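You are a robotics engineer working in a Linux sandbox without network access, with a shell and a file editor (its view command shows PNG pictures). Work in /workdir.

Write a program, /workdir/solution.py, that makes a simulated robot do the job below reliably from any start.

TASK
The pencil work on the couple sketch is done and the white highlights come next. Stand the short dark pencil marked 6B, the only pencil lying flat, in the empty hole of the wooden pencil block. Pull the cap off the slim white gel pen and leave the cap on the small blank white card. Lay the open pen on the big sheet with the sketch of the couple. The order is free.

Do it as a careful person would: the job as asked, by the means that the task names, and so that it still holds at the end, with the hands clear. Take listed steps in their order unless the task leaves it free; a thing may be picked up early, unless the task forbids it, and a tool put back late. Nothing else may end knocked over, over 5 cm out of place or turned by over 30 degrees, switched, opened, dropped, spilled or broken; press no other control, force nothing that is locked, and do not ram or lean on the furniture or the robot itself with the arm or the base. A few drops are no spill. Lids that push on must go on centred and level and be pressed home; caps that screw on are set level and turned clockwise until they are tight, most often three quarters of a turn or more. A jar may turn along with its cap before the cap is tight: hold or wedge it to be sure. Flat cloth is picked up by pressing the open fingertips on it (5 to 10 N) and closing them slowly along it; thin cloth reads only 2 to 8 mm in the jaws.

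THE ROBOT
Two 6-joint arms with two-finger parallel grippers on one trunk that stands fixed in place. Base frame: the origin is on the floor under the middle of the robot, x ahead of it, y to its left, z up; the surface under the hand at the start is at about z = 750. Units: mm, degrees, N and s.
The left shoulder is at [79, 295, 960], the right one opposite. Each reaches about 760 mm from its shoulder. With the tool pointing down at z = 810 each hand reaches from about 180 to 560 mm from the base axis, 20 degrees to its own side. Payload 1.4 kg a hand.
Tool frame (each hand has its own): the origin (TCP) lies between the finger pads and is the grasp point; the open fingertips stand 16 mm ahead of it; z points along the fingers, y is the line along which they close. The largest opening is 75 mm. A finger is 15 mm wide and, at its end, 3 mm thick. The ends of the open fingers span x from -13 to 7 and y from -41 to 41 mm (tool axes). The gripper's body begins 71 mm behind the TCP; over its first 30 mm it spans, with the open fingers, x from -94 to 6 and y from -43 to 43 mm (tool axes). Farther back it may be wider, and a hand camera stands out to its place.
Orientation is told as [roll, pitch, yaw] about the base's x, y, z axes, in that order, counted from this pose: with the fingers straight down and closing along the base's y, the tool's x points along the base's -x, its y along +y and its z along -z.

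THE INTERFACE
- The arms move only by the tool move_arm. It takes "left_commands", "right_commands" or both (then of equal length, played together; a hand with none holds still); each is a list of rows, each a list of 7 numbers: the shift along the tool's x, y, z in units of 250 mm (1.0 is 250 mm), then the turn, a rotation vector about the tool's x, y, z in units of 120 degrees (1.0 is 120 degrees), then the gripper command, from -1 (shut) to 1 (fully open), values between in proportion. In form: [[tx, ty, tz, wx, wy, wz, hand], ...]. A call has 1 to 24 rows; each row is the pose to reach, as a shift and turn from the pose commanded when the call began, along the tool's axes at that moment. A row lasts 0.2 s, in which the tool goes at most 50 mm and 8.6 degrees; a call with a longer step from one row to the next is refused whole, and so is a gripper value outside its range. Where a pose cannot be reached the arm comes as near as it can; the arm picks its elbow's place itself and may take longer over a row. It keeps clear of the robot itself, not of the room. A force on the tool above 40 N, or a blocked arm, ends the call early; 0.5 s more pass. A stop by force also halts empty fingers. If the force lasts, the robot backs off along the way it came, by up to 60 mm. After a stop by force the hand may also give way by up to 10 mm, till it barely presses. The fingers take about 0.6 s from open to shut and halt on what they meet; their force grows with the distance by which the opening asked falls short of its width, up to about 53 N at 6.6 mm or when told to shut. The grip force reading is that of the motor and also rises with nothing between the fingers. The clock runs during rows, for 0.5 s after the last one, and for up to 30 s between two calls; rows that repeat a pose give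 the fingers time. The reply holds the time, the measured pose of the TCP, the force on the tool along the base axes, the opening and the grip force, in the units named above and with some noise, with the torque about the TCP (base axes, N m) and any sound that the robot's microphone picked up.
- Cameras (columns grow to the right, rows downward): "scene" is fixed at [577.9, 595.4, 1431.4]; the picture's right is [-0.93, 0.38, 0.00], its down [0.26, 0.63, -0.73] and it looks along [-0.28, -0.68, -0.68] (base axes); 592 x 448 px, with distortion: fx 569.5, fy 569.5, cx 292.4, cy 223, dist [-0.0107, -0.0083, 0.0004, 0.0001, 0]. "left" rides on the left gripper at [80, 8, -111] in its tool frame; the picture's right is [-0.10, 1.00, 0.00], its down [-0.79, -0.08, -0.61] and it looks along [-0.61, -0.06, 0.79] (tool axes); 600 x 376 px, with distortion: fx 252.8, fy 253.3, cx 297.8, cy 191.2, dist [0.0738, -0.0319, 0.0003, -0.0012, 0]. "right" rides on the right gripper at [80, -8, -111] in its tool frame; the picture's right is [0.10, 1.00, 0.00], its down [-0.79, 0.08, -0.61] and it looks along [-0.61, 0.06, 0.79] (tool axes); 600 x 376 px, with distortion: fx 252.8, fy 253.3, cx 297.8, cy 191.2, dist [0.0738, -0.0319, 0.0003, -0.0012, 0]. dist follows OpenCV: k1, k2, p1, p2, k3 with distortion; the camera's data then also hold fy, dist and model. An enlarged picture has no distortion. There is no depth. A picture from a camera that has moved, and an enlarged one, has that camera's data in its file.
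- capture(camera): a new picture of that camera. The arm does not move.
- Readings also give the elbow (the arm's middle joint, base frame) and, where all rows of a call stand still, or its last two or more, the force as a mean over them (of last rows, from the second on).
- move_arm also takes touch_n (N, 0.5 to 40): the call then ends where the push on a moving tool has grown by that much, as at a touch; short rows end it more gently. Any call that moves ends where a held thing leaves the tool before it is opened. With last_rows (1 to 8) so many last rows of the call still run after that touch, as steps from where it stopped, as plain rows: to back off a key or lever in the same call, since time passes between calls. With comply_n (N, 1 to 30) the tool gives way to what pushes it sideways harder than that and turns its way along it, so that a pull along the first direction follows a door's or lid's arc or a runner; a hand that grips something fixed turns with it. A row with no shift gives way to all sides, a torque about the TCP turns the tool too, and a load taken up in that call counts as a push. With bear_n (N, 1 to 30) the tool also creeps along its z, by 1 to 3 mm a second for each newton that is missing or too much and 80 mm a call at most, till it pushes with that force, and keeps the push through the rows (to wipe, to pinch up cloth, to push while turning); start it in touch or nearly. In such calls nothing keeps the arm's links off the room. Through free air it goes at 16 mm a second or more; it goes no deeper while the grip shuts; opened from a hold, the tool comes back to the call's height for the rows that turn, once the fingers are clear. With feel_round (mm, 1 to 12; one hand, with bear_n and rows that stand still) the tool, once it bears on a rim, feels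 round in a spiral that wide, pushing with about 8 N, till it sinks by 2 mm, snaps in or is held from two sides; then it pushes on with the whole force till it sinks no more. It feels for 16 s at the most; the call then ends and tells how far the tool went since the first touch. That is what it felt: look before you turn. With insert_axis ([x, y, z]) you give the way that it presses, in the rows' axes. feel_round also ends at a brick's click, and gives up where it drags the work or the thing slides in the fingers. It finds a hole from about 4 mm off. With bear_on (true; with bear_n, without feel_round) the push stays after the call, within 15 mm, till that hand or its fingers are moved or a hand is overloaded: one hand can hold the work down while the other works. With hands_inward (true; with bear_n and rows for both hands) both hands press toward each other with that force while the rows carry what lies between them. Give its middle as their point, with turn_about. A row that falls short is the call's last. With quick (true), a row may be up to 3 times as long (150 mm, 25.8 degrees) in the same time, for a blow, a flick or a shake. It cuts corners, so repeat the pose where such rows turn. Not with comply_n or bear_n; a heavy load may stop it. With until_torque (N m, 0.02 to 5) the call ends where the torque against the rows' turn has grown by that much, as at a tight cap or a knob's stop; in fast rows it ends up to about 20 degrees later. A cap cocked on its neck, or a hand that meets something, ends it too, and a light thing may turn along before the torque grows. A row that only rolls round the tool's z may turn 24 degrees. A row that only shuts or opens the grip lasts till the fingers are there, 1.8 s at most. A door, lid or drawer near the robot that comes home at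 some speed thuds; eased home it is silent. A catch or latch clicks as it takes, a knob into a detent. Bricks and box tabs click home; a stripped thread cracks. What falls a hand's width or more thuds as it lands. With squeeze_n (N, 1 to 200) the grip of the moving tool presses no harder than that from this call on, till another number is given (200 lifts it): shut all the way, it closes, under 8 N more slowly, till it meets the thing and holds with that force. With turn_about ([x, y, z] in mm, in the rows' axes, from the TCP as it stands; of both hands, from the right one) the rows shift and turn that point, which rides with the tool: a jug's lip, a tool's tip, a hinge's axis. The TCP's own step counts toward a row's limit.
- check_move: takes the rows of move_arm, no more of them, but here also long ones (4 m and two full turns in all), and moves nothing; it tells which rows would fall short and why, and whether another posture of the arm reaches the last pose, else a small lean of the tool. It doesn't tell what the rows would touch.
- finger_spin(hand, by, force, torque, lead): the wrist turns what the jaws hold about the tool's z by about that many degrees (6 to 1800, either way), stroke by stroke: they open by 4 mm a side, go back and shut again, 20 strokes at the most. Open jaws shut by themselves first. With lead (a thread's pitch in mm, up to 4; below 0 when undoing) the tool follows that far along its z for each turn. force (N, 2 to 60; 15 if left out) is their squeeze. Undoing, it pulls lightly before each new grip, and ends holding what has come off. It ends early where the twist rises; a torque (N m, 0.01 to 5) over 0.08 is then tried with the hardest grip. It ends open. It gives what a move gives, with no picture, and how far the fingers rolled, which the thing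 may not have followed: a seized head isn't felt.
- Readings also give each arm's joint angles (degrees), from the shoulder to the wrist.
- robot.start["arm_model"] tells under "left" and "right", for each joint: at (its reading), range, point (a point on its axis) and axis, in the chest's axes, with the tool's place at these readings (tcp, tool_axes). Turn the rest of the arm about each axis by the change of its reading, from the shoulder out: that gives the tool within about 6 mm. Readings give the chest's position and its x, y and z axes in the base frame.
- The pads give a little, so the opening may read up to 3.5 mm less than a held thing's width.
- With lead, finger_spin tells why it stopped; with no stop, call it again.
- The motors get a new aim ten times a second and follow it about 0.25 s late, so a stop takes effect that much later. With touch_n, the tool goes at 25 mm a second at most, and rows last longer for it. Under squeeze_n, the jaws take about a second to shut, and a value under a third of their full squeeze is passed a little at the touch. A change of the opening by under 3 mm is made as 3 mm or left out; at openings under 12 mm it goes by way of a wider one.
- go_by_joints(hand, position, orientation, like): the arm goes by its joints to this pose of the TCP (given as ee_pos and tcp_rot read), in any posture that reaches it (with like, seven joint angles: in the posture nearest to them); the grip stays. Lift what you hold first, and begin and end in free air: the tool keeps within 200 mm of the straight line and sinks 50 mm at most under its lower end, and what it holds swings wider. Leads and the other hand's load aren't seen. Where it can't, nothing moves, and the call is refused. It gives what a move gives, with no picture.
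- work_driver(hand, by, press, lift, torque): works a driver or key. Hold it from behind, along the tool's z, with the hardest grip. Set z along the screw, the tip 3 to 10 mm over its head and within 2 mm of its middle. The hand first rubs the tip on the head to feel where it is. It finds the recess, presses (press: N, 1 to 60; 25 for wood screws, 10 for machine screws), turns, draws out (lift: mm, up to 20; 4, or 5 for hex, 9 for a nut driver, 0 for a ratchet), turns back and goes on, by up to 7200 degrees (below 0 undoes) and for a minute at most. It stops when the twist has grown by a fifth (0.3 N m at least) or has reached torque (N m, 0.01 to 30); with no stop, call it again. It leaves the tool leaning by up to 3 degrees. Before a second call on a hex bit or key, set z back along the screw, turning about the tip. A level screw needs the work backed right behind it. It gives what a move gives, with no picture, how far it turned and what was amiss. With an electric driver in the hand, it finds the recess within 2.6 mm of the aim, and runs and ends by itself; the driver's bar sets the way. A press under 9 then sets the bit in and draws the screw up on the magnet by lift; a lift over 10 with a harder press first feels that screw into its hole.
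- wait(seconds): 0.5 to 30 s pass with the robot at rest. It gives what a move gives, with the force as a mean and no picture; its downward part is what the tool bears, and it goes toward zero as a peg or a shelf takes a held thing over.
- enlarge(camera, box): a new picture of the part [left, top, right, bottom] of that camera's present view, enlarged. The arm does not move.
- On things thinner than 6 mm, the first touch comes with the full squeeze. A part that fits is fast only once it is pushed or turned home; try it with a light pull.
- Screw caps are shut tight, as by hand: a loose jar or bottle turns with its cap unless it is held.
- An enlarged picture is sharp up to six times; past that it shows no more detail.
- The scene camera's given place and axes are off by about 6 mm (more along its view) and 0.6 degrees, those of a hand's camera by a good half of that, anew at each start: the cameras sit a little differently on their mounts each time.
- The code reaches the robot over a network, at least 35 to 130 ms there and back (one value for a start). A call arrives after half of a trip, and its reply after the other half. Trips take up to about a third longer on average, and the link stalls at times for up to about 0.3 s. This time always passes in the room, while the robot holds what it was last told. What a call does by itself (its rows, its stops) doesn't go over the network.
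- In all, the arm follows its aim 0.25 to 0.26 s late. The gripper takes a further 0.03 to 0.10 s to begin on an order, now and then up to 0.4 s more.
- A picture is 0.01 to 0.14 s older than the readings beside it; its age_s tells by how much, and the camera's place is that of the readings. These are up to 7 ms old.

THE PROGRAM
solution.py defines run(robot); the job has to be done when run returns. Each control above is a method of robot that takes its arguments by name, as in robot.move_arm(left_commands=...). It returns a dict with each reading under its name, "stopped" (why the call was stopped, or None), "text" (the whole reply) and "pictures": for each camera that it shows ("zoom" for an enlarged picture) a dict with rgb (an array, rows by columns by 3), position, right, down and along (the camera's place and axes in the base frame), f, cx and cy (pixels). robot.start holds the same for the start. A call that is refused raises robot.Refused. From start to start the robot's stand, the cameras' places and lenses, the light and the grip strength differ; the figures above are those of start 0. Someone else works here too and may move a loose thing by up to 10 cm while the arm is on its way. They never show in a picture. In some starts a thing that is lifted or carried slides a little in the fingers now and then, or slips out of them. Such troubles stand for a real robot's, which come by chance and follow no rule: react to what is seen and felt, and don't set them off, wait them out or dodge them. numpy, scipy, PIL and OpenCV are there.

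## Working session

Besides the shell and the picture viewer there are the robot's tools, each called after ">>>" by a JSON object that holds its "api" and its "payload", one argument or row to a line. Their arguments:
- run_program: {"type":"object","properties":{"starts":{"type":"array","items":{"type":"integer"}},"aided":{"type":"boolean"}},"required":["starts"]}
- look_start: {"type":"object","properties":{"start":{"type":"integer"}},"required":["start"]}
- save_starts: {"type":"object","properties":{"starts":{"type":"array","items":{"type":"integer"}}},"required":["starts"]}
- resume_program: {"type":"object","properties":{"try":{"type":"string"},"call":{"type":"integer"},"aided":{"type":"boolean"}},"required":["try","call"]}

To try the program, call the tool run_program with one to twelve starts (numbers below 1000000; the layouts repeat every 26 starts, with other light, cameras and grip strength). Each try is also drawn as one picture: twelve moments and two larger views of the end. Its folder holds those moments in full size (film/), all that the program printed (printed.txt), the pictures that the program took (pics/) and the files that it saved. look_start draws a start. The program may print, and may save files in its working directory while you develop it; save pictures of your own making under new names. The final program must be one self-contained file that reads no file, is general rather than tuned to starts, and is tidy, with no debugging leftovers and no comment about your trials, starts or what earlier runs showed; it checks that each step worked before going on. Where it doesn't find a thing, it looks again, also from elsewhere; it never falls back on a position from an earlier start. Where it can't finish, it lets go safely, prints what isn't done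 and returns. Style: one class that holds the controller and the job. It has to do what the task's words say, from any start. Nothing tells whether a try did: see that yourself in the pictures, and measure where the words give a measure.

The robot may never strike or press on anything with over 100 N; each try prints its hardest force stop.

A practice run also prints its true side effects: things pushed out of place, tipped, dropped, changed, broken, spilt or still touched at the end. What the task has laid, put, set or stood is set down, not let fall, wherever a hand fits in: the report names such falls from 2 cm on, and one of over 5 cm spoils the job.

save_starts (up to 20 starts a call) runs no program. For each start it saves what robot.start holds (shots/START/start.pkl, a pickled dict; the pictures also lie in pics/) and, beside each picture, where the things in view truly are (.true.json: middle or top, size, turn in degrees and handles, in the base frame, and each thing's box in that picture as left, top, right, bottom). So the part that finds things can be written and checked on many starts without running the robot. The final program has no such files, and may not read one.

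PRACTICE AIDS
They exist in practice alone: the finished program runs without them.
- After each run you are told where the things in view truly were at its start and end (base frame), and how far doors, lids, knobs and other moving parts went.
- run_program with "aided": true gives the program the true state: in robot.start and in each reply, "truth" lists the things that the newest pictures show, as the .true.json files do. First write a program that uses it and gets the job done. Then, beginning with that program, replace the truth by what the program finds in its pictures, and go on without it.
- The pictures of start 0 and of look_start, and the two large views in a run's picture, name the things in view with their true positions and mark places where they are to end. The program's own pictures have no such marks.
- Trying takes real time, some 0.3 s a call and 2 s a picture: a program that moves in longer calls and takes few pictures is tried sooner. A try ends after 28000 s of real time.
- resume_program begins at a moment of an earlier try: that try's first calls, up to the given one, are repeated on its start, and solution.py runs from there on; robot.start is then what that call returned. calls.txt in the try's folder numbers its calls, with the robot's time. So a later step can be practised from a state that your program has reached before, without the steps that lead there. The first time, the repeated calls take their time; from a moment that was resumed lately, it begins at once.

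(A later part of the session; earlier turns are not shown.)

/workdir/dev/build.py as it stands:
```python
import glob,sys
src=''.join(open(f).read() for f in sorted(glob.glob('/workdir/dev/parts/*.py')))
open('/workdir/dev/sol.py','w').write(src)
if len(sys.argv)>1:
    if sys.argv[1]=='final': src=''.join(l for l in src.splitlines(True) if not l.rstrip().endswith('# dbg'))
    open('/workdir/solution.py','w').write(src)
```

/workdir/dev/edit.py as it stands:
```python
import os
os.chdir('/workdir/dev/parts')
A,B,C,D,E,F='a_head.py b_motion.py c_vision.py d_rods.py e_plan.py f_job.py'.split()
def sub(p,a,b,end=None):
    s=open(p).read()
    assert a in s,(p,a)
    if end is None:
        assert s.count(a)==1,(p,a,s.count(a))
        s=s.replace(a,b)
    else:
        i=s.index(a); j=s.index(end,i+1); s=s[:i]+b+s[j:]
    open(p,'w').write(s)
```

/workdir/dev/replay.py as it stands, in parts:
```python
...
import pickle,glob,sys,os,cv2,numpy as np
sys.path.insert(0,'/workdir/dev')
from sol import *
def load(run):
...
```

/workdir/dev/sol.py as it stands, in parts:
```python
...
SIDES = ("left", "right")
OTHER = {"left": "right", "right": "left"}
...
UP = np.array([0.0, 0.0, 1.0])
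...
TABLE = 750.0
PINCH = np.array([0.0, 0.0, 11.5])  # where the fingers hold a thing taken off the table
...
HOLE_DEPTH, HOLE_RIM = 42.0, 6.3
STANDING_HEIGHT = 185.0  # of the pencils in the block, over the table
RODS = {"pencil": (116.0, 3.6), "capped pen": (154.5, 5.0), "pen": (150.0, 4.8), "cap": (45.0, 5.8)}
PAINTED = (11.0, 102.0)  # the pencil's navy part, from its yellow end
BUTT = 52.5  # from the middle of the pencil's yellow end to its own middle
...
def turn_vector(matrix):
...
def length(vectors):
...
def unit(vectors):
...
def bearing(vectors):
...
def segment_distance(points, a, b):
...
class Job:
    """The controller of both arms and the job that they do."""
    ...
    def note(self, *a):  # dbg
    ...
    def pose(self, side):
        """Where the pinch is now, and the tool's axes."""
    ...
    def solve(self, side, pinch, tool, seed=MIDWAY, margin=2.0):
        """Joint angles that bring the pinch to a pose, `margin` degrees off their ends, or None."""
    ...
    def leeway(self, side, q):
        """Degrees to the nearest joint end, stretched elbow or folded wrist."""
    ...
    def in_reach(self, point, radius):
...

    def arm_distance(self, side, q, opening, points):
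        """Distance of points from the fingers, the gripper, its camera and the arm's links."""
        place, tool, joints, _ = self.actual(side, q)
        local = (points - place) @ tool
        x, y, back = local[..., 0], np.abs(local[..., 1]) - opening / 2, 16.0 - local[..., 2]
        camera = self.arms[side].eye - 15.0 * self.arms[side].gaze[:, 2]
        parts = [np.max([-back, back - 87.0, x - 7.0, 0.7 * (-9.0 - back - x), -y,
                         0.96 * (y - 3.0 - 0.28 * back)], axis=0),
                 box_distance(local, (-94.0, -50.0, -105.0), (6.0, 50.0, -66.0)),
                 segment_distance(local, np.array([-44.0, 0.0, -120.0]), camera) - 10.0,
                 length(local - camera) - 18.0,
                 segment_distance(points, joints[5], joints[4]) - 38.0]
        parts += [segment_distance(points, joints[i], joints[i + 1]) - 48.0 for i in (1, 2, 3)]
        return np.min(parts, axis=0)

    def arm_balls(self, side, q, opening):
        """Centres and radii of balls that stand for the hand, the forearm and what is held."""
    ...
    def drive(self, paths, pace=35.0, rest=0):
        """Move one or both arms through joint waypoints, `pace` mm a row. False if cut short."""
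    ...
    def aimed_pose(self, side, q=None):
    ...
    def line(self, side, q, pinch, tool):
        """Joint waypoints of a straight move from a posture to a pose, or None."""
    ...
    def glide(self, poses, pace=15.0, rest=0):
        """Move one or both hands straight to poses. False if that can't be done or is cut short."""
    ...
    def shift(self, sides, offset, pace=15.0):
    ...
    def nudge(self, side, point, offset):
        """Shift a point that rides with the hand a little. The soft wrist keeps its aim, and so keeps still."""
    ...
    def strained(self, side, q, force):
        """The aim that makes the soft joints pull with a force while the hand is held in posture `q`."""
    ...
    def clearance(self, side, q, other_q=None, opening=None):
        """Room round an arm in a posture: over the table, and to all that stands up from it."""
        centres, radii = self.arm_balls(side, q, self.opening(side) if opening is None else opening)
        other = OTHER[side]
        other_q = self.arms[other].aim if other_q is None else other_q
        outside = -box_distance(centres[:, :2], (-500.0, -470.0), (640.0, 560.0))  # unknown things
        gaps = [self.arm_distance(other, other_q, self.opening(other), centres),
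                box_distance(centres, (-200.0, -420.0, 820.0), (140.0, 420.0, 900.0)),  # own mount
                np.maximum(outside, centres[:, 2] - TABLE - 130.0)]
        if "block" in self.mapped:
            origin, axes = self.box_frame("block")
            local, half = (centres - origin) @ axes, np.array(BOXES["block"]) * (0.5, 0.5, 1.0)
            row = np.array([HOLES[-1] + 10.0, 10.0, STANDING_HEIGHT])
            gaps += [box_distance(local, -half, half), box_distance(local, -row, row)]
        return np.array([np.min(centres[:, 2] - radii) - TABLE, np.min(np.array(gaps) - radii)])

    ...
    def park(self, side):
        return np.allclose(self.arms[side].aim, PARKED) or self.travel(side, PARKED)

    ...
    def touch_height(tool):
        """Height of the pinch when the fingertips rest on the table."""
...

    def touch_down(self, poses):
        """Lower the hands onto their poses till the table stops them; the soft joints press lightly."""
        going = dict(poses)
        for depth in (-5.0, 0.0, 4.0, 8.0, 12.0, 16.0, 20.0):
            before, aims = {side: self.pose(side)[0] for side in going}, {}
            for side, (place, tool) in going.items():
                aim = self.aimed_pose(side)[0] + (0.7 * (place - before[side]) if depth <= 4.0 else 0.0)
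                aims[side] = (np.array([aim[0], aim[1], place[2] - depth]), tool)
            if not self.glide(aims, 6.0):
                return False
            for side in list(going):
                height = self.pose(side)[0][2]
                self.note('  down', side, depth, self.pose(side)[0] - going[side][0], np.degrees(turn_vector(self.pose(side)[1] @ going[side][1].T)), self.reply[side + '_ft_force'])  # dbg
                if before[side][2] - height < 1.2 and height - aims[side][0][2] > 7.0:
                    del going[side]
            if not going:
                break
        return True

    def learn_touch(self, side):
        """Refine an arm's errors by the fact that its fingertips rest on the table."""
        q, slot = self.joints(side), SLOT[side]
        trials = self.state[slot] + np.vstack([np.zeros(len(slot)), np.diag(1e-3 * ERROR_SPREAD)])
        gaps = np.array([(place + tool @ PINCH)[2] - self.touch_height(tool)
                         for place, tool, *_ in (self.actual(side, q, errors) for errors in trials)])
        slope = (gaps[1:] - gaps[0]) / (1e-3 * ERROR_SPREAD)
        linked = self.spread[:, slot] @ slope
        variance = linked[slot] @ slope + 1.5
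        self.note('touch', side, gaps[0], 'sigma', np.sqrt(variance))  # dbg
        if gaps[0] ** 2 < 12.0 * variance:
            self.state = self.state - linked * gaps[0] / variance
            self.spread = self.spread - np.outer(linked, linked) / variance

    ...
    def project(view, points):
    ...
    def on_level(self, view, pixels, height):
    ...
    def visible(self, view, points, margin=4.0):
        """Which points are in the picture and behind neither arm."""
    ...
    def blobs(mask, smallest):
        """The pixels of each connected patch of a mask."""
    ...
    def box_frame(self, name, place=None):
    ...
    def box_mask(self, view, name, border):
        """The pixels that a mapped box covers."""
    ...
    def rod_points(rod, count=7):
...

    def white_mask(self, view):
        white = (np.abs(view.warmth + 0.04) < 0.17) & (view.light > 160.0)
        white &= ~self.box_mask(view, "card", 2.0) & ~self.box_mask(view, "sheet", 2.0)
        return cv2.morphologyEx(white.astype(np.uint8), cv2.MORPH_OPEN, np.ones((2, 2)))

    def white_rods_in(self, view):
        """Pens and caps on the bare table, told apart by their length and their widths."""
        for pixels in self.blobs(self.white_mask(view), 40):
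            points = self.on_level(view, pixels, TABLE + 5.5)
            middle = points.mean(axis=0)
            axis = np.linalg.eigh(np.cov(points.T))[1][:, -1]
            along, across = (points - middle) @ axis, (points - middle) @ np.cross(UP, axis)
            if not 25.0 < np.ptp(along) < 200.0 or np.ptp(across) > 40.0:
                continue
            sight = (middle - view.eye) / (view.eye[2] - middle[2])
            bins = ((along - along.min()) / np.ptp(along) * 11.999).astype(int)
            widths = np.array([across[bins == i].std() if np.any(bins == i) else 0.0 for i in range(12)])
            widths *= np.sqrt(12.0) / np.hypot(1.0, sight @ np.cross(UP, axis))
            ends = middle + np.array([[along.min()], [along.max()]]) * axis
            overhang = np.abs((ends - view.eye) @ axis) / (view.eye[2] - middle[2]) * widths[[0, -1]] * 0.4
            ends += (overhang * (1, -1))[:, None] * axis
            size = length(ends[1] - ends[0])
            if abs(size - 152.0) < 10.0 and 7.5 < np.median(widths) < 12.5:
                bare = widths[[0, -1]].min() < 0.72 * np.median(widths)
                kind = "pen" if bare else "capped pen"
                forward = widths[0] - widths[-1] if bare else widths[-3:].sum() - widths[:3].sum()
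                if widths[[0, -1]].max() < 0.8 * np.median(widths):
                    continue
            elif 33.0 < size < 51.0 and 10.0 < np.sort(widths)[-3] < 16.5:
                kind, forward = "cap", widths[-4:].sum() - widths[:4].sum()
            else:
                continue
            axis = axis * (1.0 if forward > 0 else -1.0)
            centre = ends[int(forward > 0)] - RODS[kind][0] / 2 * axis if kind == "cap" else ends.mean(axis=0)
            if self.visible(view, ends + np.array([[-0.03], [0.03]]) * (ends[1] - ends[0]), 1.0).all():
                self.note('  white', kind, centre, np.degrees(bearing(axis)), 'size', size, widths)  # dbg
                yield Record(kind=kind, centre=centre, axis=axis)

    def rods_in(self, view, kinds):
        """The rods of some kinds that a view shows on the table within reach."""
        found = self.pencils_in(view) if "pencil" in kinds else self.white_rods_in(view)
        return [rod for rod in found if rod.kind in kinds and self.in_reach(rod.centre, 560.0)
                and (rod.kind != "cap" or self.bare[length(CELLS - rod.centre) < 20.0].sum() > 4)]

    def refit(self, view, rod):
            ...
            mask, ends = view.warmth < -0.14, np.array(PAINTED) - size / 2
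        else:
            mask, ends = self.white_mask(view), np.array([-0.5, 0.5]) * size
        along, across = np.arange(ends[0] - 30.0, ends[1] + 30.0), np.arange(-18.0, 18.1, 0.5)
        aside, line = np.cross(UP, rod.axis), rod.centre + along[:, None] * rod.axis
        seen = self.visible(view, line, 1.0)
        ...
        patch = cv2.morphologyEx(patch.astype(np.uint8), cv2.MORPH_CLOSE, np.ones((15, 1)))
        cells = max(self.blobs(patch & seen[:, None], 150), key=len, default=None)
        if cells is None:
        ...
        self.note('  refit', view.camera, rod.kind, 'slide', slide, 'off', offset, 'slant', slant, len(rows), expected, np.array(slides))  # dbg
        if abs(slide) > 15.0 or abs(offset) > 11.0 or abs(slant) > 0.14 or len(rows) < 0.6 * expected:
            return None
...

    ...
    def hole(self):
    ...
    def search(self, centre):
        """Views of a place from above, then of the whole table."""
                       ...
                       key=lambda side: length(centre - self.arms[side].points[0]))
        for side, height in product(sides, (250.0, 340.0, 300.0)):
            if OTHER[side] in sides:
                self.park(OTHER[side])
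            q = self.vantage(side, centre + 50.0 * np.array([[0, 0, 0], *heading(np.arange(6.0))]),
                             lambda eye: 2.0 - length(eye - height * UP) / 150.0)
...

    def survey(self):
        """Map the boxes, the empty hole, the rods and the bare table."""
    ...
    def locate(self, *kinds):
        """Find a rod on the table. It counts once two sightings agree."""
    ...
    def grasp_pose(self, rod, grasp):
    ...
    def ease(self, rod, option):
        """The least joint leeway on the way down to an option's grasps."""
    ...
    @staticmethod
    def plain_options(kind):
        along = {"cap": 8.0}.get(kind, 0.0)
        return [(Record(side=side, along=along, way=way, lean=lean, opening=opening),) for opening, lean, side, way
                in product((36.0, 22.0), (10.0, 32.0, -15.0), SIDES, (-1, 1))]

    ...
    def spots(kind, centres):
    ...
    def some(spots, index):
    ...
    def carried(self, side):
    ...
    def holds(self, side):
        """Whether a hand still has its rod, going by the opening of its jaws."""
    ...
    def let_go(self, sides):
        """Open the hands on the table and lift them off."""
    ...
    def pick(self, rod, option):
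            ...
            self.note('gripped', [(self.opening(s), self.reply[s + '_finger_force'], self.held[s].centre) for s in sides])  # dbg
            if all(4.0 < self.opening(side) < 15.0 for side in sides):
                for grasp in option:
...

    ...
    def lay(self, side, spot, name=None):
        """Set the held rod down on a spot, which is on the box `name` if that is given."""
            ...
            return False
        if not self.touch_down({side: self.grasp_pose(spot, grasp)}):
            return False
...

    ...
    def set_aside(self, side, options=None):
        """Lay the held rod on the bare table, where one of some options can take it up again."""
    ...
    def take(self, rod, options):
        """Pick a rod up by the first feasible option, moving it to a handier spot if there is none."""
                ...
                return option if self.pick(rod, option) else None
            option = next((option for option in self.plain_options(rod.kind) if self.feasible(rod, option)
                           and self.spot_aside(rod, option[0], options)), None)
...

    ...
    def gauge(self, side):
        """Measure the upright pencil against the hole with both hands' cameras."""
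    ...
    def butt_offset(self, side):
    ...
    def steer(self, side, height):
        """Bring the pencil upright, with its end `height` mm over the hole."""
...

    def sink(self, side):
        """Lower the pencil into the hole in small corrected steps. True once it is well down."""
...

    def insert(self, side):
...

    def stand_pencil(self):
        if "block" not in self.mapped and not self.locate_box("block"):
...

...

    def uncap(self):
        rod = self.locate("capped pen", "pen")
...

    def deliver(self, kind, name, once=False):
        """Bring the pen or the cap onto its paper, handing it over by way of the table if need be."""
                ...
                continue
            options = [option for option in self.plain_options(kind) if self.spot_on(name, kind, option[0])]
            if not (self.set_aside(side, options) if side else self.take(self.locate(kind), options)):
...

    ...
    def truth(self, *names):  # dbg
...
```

View /tmp/m1.png

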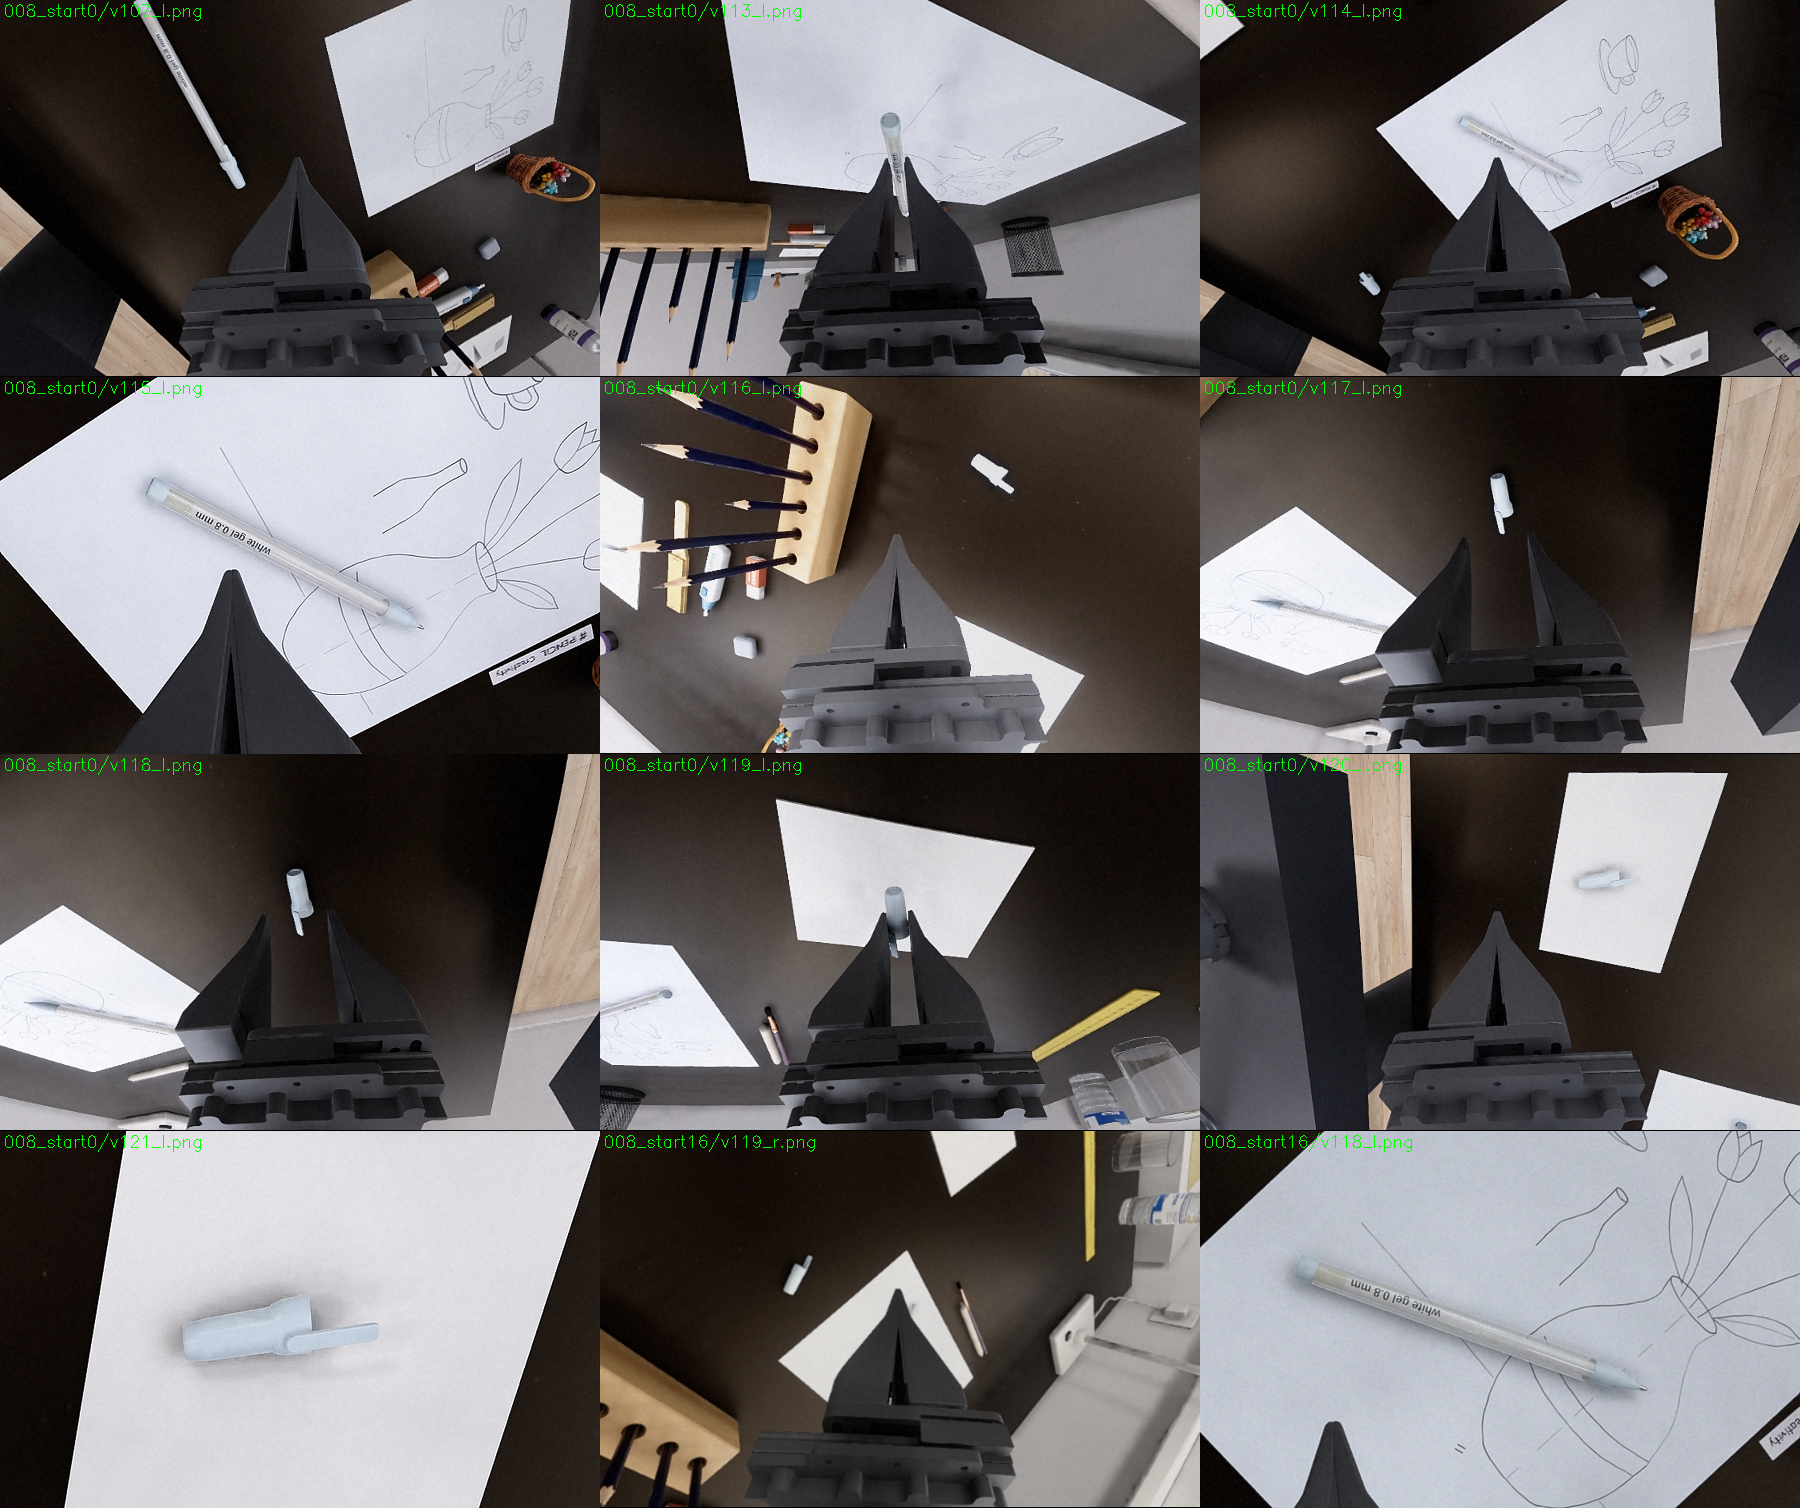

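```bash
cd /workdir; python3 -c "
import cv2
i=cv2.imread('runs/008_start16/v119_r.png')[...,::-1]
print(i[150,182:208:2].tolist())"; for s in 0 16; do sed -n '/set aside/,$p' runs/008_start$s/log.txt | grep -e '  down' -e STEP -e touch| cut -c1-120 | head -32; done; grep -h -o 'route [0-9]*' runs/00[78]*/log.txt | sort | uniq -c
```

```text
[[17, 11, 7], [8, 6, 4], [56, 59, 60], [153, 160, 163], [177, 184, 188], [203, 209, 212], [208, 214, 212], [219, 222, 220], [219, 222, 219], [150, 151, 150], [31, 27, 23], [40, 31, 27], [38, 29, 24]]
251 #112   down right -5.00 [ 0.7  0.5 10.1] [ 0.5 -0.3  0. ] [-0.4, -1.0, 1.8]
252 #112   down right 0.00 [ 0.1 -0.   4.6] [ 0.5 -0.3  0. ] [0.2, 0.6, 1.9]
253 #112   down right 4.00 [ 0.3 -0.2  1.8] [ 0.5 -0.3  0. ] [-0.6, 0.3, 2.4]
254 #112   down right 8.00 [ 0.9  0.8 -0.9] [ 0.7 -0.5  0. ] [-0.9, -0.4, 3.8]
255 #112   down right 12.00 [ 1.4  1.4 -0.8] [ 0.9 -0.6  0.1] [-2.4, -0.6, 5.8]
259 #112 STEP capped pen True
268 #113   down left -5.00 [ 1.   0.7 11. ] [-0.2 -0.2 -0.4] [1.5, 0.8, 0.7]
268 #113   down left 0.00 [ 2.6 -0.7  7.3] [-0.5 -0.7 -0.2] [6.1, -0.1, 1.2]
269 #113   down left 4.00 [-0.1  0.2  3. ] [-0.5 -0.5 -0.1] [1.5, 0.1, 1.3]
270 #113   down left 8.00 [ 1.1 -0.3  1.8] [-0.5 -0.9 -0.1] [-3.3, 1.3, 2.1]
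271 #113   down left 12.00 [ 1.2 -0.3  1.5] [-0.5 -0.9 -0.1] [-0.9, 0.9, 3.5]
277 #115 STEP pen True
291 #118   down left -5.00 [ 1.1 -0.4 10.7] [-0.6 -0.3 -0. ] [0.7, 0.4, 2.3]
291 #118   down left 0.00 [-0.2  0.9  5.2] [-0.6 -0.2  0. ] [-0.8, -0.3, 1.5]
292 #118   down left 4.00 [0.3 0.4 0.8] [-0.6 -0.2  0. ] [0.6, -0.7, 2.0]
293 #118   down left 8.00 [ 0.3 -0.   0.4] [-0.6 -0.3 -0. ] [0.0, -0.1, 5.1]
295 #118 touch left 0.27 sigma 1.57
302 #119   down left -5.00 [2.1 1.3 8.3] [ 0.4 -0.3  0.5] [-1.0, -0.8, 1.7]
302 #119   down left 0.00 [1.4 1.2 4.5] [ 0.4 -0.5  0.5] [0.2, -0.8, 3.3]
303 #119   down left 4.00 [1.4 0.5 2.2] [ 0.4 -0.5  0.4] [0.0, -0.1, 3.9]
304 #119   down left 8.00 [1.3 0.8 2.1] [ 0.4 -0.5  0.4] [1.0, 0.4, 5.7]
311 #121 STEP cap True
262 #115   down right -5.00 [2.1 1.5 9.7] [-0.2 -0.4 -0.1] [-1.0, 0.2, 0.8]
262 #115   down right 0.00 [1.4 1.3 5.9] [-0.1 -0.6 -0.1] [0.5, -0.2, 1.2]
263 #115   down right 4.00 [-0.  -0.3  1.9] [-0.2 -0.5 -0.1] [1.0, 1.3, 1.6]
264 #115   down right 8.00 [-0.  -0.2  1.4] [-0.1 -0.6 -0.1] [0.1, 1.0, 2.7]
267 #115 STEP capped pen True
278 #116   down left -5.00 [ 1.9 -2.1 14. ] [-0.3 -0.6 -0.3] [-0.6, 1.1, 2.8]
279 #116   down left 0.00 [-0.6 -1.   7.5] [-0.3 -0.5 -0.3] [0.1, -0.2, 2.8]
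280 #116   down left 4.00 [-0.1 -0.6  4. ] [-0.3 -0.4 -0.3] [0.5, -0.6, 0.7]
280 #116   down left 8.00 [ 0.9 -1.   1.7] [-0.5 -0.7 -0.3] [0.3, -0.5, 1.4]
281 #116   down left 12.00 [ 1.4 -1.1  1.2] [-0.6 -0.9 -0.3] [-2.8, 0.6, 3.1]
288 #118 STEP pen True
340 #131 STEP cap False
380 #144 STEP cap False
    114 route 0
      1 route 2
      1 route 231
      1 route 25
      1 route 28
      3 route 4
      1 route 5
      1 route 67
      1 route 8
```

```bash
cd /workdir/dev; cat > /tmp/t.py <<'E'
import sys,time; sys.path.insert(0,'/workdir/dev')
from replay import *
np.set_printoptions(precision=1,suppress=True)
job,get=load('008_start16')
ims=[]
for n in (119,120,122,123):
    v=get(n); m=job.white_mask(v)
    p=job.project(v,job.rods['cap'].centre).astype(int); sl=np.s_[max(p[1]-40,0):p[1]+40,p[0]-40:p[0]+40]
    print(n,p,np.percentile(v.warmth[sl][v.light[sl]>150],[5,50,95])*100,job.arms[v.camera].balance*100)
    ims.append(cv2.resize(np.vstack([v.rgb[sl][...,::-1],np.repeat(m[sl][...,None]*255,3,2).astype(np.uint8)]),(320,640),interpolation=0))
cv2.imwrite('/tmp/m1.png',np.hstack(ims))
E
python3 /tmp/t.py
```

```text
119 [192 130] [-7.7 -4.  -0.8] [ 98.8 101.  100.3]
120 [245 108] [-7.4 -4.  -2.5] [ 98.8 101.  100.3]
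122 [275  98] [-10.   -8.2  -6.8] [100.6 101.3  98.2]
123 [243 145] [-10.1  -8.3  -6.6] [100.6 101.3  98.2]
```

View /tmp/m1.png

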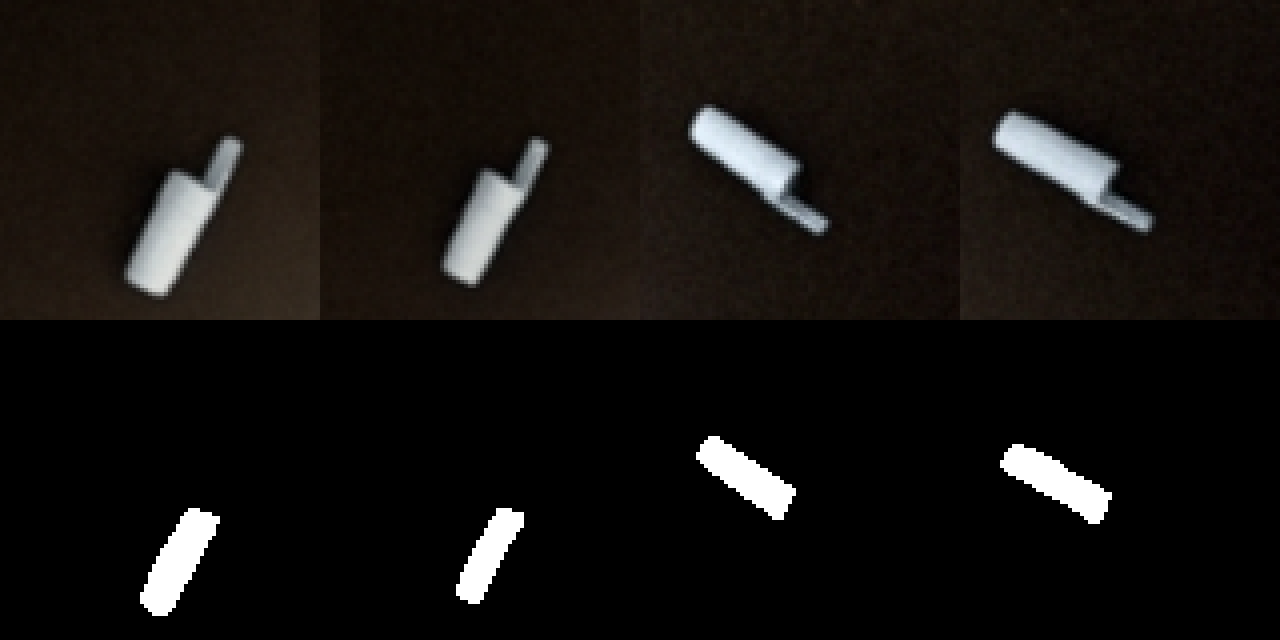

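```bash
cd /workdir/dev; python3 - <<'E'
import sys; sys.path.insert(0,'/workdir/dev')
from edit import *
sub(A,'"cap": (45.0, 5.8)}','"cap": (29.0, 5.8)}')
sub(A,"PAINTED = (11.0, 102.0)","PAINTED = (11.0, 99.0)")
sub(A,'''for i in (1, 2, 3)]
''','''for i in (1, 2, 3)]
        if loaded and self.held[side]:
            parts.append(segment_distance(local - PINCH, *self.rod_points(self.held[side], 2)) - 7.0)
''')
sub(A,"def arm_distance(self, side, q, opening, points):","def arm_distance(self, side, q, opening, points, loaded=False):")
sub(A,"its camera and the arm's links.","its camera, the links and any load.")
sub(B,"self.opening(other), centres),","self.opening(other), centres, True) - 15.0,")
sub(B,"PARKED) or self.travel","PARKED, atol=0.03) or self.travel")
sub(B,"    def touch_down(",'''    def touch_down(self, poses, clear=-99.0):
        """Lower the hands onto their poses till the table stops them, or till they are `clear` mm over it."""
        going = dict(poses)
        for depth in (-5.0, 0.0, 3.0, 6.0, 9.0, 12.0, 15.0, 19.0, 23.0):
            before, aims = {side: self.pose(side)[0] for side in going}, {}
            for side, (place, tool) in going.items():
                miss = place - before[side]
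                aim = self.aimed_pose(side)[0] + 0.7 * miss * (miss[2] < -5.0)
                aims[side] = (np.array([aim[0], aim[1], place[2] - depth]), tool)
            if not self.glide(aims, 6.0):
                return False
            for side, (place, _) in list(going.items()):
                height = self.pose(side)[0][2]
                self.note('  down', side, depth, self.pose(side)[0] - going[side][0], np.degrees(turn_vector(self.pose(side)[1] @ going[side][1].T)), self.reply[side + '_ft_force'])  # dbg
                stalled = before[side][2] - height < 0.9 and height - aims[side][0][2] > 7.5
                if stalled or height < place[2] + clear:
                    del going[side]
            if not going:
                break
        return True

''',"    def learn_touch")
sub(D,"    def white_mask(",'''    def white_mask(self, view):
        """Slim white things: brighter than the table round them, or a shade darker than the paper."""
        blue, wide = (view.light + 6.0) / np.exp(view.warmth), np.ones((35, 35))
        rise = cv2.morphologyEx(blue, cv2.MORPH_TOPHAT, wide)
        bright = (rise > np.maximum(45.0, 0.45 * cv2.dilate(rise, np.ones((7, 7))))) & (blue > 95.0)
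        bright &= np.abs(view.warmth + 0.07) < 0.24
        unlined = cv2.morphologyEx(view.light, cv2.MORPH_CLOSE, np.ones((3, 3)))
        shade = 1.0 - unlined / (cv2.morphologyEx(unlined, cv2.MORPH_CLOSE, wide) + 1.0)
        inner, outer = (self.box_mask(view, "card", border) | self.box_mask(view, "sheet", border)
                        for border in (-3.0, 2.5))
        shade *= inner & (shade < 0.6)
        mask = bright & ~outer | (shade > np.clip(0.5 * cv2.dilate(shade, np.ones((9, 9))), 0.06, 0.11))
        bridged = cv2.morphologyEx(mask.astype(np.uint8), cv2.MORPH_CLOSE, np.ones((11, 11))) > 0
        return mask | bridged & outer

    @staticmethod
    def profile(view, points):
        """The ends of a patch of points seen as a round rod, its widths, and each point's twelfth of it."""
        middle = points.mean(axis=0)
        axis = np.linalg.eigh(np.cov(points.T))[1][:, -1]
        along, across = (points - middle) @ axis, (points - middle) @ np.cross(UP, axis)
        height = view.eye[2] - middle[2]
        parts = ((along - along.min()) / np.ptp(along) * 11.999).astype(int)
        widths = np.array([across[parts == i].std() if np.any(parts == i) else 0.0 for i in range(12)])
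        widths *= np.sqrt(12.0) / np.hypot(1.0, (middle - view.eye) @ np.cross(UP, axis) / height)
        ends = middle + np.array([[along.min()], [along.max()]]) * axis
        overhang = np.abs((ends - view.eye) @ axis) / height * widths[[0, -1]] * 0.35
        return ends + (overhang * (1, -1))[:, None] * axis, widths, parts

    def white_rods_in(self, view):
        """Pens and caps, told apart by their length and their widths."""
        for pixels in self.blobs(self.white_mask(view), 60):
            points = self.on_level(view, pixels, TABLE + 5.5)
            ends, widths, parts = self.profile(view, points)
            if length(ends[1] - ends[0]) < 58.0 and np.sum(widths > 7.0) > 4:
                ends, widths, _ = self.profile(view, points[widths[parts] > 0.6 * np.sort(widths)[-3]])  # no clip
            size, usual = length(ends[1] - ends[0]), np.median(widths)
            if 20 < size < 175 and 5 < usual < 25 and self.in_reach(ends[0], 620) and self.visible(view, ends, 1.0).all(): self.note('  white', ends.mean(axis=0), np.degrees(bearing(ends[1] - ends[0])), 'size', size, widths)  # dbg
            if abs(size - 152.0) < 11.0 and 7.0 < usual < 18.0 and widths[[0, -1]].max() > 0.8 * usual:
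                bare = widths[[0, -1]].min() < 0.72 * usual
                kind = "pen" if bare or "cap" in self.rods else "capped pen"
                forward = widths[0] - widths[-1] if kind == "pen" else widths[-3:].sum() - widths[:3].sum()
            elif 23.0 < size < 39.0 and 8.5 < usual < 18.0:
                kind, forward = "cap", 1.0
            else:
                continue
            axis = unit(ends[1] - ends[0])
            if self.visible(view, ends + np.array([[-4.0], [4.0]]) * axis, 1.0).all():
                yield Record(kind=kind, centre=ends.mean(axis=0), axis=axis if forward > 0 else -axis)

''',"    def rods_in(")
sub(D,'''        cells = max(self.blobs(patch''','''        cells = max(self.blobs(patch & seen[:, None], 150), default=None,
                    key=lambda cells: np.sum(np.abs(across[cells[:, 0]]) < 9.0))
        if cells is None:
            return None
        rows = np.unique(cells[:, 1])
        sides = np.array([across[cells[cells[:, 1] == row, 0]][[0, -1]] for row in rows])
        full = np.ptp(sides, axis=1) > (7.0 if rod.kind == "cap" else 0.0)
        if full.sum() < 12:
            return None
        rows, middles = rows[full], sides[full].mean(axis=1)
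        slant, offset = np.polyfit(along[rows], middles, 1) if len(rows) > 60 else (0.0, np.median(middles))
        slide = 0.0
        for end, row, way in zip(ends, rows[[0, -1]], (-1, 1)):
            if seen[np.clip(row + 3 * way, 0, len(seen) - 1)]:
                blur = 2.0 + 1.3 * radius * abs((line[row] - view.eye) @ rod.axis) / (view.eye[2] - TABLE)
                slide = np.clip(slide, along[row] - end - blur, along[row] - end + blur)
        expected = np.sum(seen & (along > ends[0] + slide) & (along < ends[1] + slide))
        self.note('  refit', view.camera, rod.kind, 'slide', slide, 'off', offset, 'slant', slant, len(rows), expected, along[rows[[0, -1]]] - ends)  # dbg
''',"        if abs(slide) > 15.0")
sub(E,"product(sides, (250.0, 340.0, 300.0))","product(sides, (260.0, 350.0))")
sub(E,"centre + 50.0 * np.array","centre + 80.0 * np.array")
sub(E,'''        along = {"cap": 8.0}.get(kind, 0.0)
''','')
sub(E,"def plain_options(kind):","def plain_options():")
sub(E,"Record(side=side, along=along,","Record(side=side, along=0.0,")
sub(E,"self.plain_options(rod.kind)","self.plain_options()")
sub(F,"self.plain_options(kind)","self.plain_options()")
sub(E,"4.0 < self.opening(side) < 15.0","4.0 < self.opening(side) < 18.0")
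sub(E,"self.touch_down({side: self.grasp_pose(spot, grasp)})","self.touch_down({side: self.grasp_pose(spot, grasp)}, 5.0)")
sub(F,"    def sink(",'''    def peck(self, side):
        """Centre the pencil just over the hole and push it in. False if it meets the rim."""
        for _ in range(14):
            offset = self.butt_offset(side)
            miss = length(offset[:2])
            if offset[2] < 1.0 or offset[2] < 4.5 and miss < 0.6 or offset[2] < 2.5 and miss < 0.9:
                break
            step = 0.8 * offset * (1, 1, 0) + np.clip(offset[2] - 3.0, -0.7, 4.0) * UP
            if not (self.nudge(side, self.hole(), -step) and self.holds(side)):
                return False
        offset = self.butt_offset(side)
        self.note('peck', _, offset)  # dbg
        if length(offset[:2]) > 1.6:
            return False
        for step, reached in ((offset[2] + 6.0, -1.3), (5.0, -6.0)):
            if not self.nudge(side, self.hole(), -step * UP) or self.butt_offset(side)[2] > reached:
                self.note('RIM', self.butt_offset(side))  # dbg
                return False
        return True

    def sink(self, side):
        """Lower the pencil inside the hole till it stops. True if it is near the bottom."""
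        for _ in range(10):
            before = self.butt_offset(side)[2]
            if before < 1.5 - HOLE_DEPTH or not self.shift([side], -min(9.0, before + HOLE_DEPTH + 2.0) * UP, 5.0):
                break
            self.note('  sink', self.butt_offset(side), self.pose(side)[0] - self.aimed_pose(side)[0], self.reply[side + '_ft_force'], self.carried(side).axis * 57.3)  # dbg
            if self.pose(side)[0][2] - self.aimed_pose(side)[0][2] > 18.0 or not self.holds(side):
                break
        return self.holds(side) and self.butt_offset(side)[2] < 18.0 - HOLE_DEPTH

    def raise_pencil(self, side):
        for _ in range(4):
            if self.holds(side) and self.butt_offset(side)[2] < 9.0:
                self.shift([side], (15.0 - self.butt_offset(side)[2]) * UP, 8.0)

    def insert(self, side):
        for _ in range(10):
            if not (self.holds(side) and self.gauge(side)):
                return False
            if length(self.butt_offset(side)[:2]) > 5.0 or length(self.carried(side).axis[:2]) > 0.04:
                self.steer(side, 11.0)
            elif self.steer(side, 7.0) and self.holds(side) and self.peck(side) and self.sink(side):
                return True
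            self.raise_pencil(side)
        return False

''',"    def stand_pencil")
sub(F,"    def uncap(self",'''    def pull_aims(self, poses, pulls):
        """Aims that make the hands pull at their poses, or None if they'd have no room to spring apart.

        The poses are raised as far as it takes to keep that spring clear of the table.
        """
        rise = 0.0
        for _ in range(3):
            qs = {side: self.solve(side, place + rise * UP, tool) for side, (place, tool) in poses.items()}
            if any(q is None for q in qs.values()):
                return None
            aims = {side: self.strained(side, qs[side], pulls[side]) for side in SIDES}
            room = np.min([self.clearance(side, aims[side], aims[OTHER[side]]) for side in SIDES], axis=0)
            if room[0] > 8.0:
                break
            rise += 12.0 - room[0]
        return aims if room[1] > 30.0 and all(self.leeway(side, aims[side]) > 0.5 for side in SIDES) else None

    def pull_apart(self, option):
        """Pull ever harder along the pen with both hands. True once they come apart."""
        poses = {side: self.aimed_pose(side) for side in SIDES}
        span = poses[option[1].side][0] - poses[option[0].side][0]

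        def aims(offset, force):
            return self.pull_aims({side: (place + offset, tool) for side, (place, tool) in poses.items()},
                                  {grasp.side: -grasp.way * force * unit(span) for grasp in option})

        steps = np.arange(-120.0, 121.0, 40.0)
        offsets = sorted(np.array(list(product(steps, steps, [0.0]))), key=length)
        offset = next((offset for most in (28.0, 20.0, 12.0) for offset in offsets
                       if aims(offset, most) and aims(offset, 0.0)), offsets[0])
        self.note('pull offset', offset)  # dbg
        for force in np.arange(0.0, 35.0, 3.0):
            goals = aims(offset, force)
            if not goals or not self.drive({side: [goals[side]] for side in SIDES}, 8.0):
                break
            gap = length(self.pose("left")[0] - self.pose("right")[0]) - length(span)
            self.note('pull', force, gap, *[(float(self.pose(s)[0][2].round()), self.reply[s + '_ft_force'], self.reply[s + '_wrist_torque'], self.opening(s)) for s in SIDES])  # dbg
            if gap > 32.0:
                self.truth('gel pen', 'pen cap')  # dbg
                self.glide({grasp.side: (place + offset + 15.0 * UP - 45.0 * grasp.way * unit(span), tool)
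                            for grasp in option for place, tool in [poses[grasp.side]]})
                return True
        self.glide(poses)
        self.touch_down({side: (place + (self.touch_height(tool) - place[2]) * UP, tool)
                         for side, (place, tool) in poses.items()}, 5.0)
        self.let_go(SIDES)
        return False

    def uncap(self):
        rod = self.locate("capped pen", "pen")
        if rod and rod.kind == "pen":
            self.rods["cap"] = Record(kind="cap", centre=self.rods.pop("capped pen", rod).centre, axis=rod.axis)
            return True
        option = self.take(rod, [
            (Record(side=side, along=-42.0, way=1, lean=lean, opening=opening),
             Record(side=OTHER[side], along=61.0, way=-1, lean=lean, opening=opening))
            for opening, lean, side in product((36.0, 24.0), (38.0, 30.0), SIDES)])
        if not (option and self.pull_apart(option) and all([self.holds(side) for side in SIDES])):
            return False
        for grasp, kind in zip(option, ("pen", "cap")):
            held = self.held[grasp.side]
            step = -grasp.way * (RODS[held.kind][0] - RODS[kind][0]) / 2
            held.kind, held.centre, grasp.along = kind, held.centre + step * held.axis, grasp.along - step
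            self.rods[kind] = self.carried(grasp.side)
        del self.rods["capped pen"]
        self.deliver("cap", "card", once=True)
        return True

''',"    def deliver(")
E
python3 build.py; cat sol.py > /tmp/exp.py; cat >> /tmp/exp.py <<'E'

old = Job.run
def exp(self):
    self.survey()
    self.note('STEP', self.stand_pencil()); self.done.add('pencil')
    self.note('STEP', self.uncap())
    def shots(kind):
        self.truth('gel pen', 'pen cap')
        for _, v in zip(range(4), self.search(self.rods[kind].centre * (1, 1, 0) + TABLE * UP)): self.note('VIEW', kind, self.rods_in(v, ['pen', 'cap']))
    self.set_aside('left'); shots('pen')
    opts = self.plain_options()
    def move(kind, c):
        o = self.take(self.locate(kind) or self.rods[kind], [o for o in opts if o[0].side == 'left' and o[0].lean == 32])
        if not o: return
        sp = self.spots(kind, [c]); self.lay('left', self.some(sp, self.ease(sp, o).argmax())); shots(kind)
    card, sheet = self.box_frame('card')[0], self.box_frame('sheet')[0]
    move('cap', sheet + (-90, -20, 0)); move('pen', card + (-40, -55, 0))
    self.note('STEP', self.deliver('cap', 'sheet'))
    self.note('STEP', self.deliver('pen', 'sheet'))
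    self.note('STEP', self.deliver('cap', 'card'))
Job.run = exp
E
cp /tmp/exp.py ../solution.py
```

```text
(no output)
```

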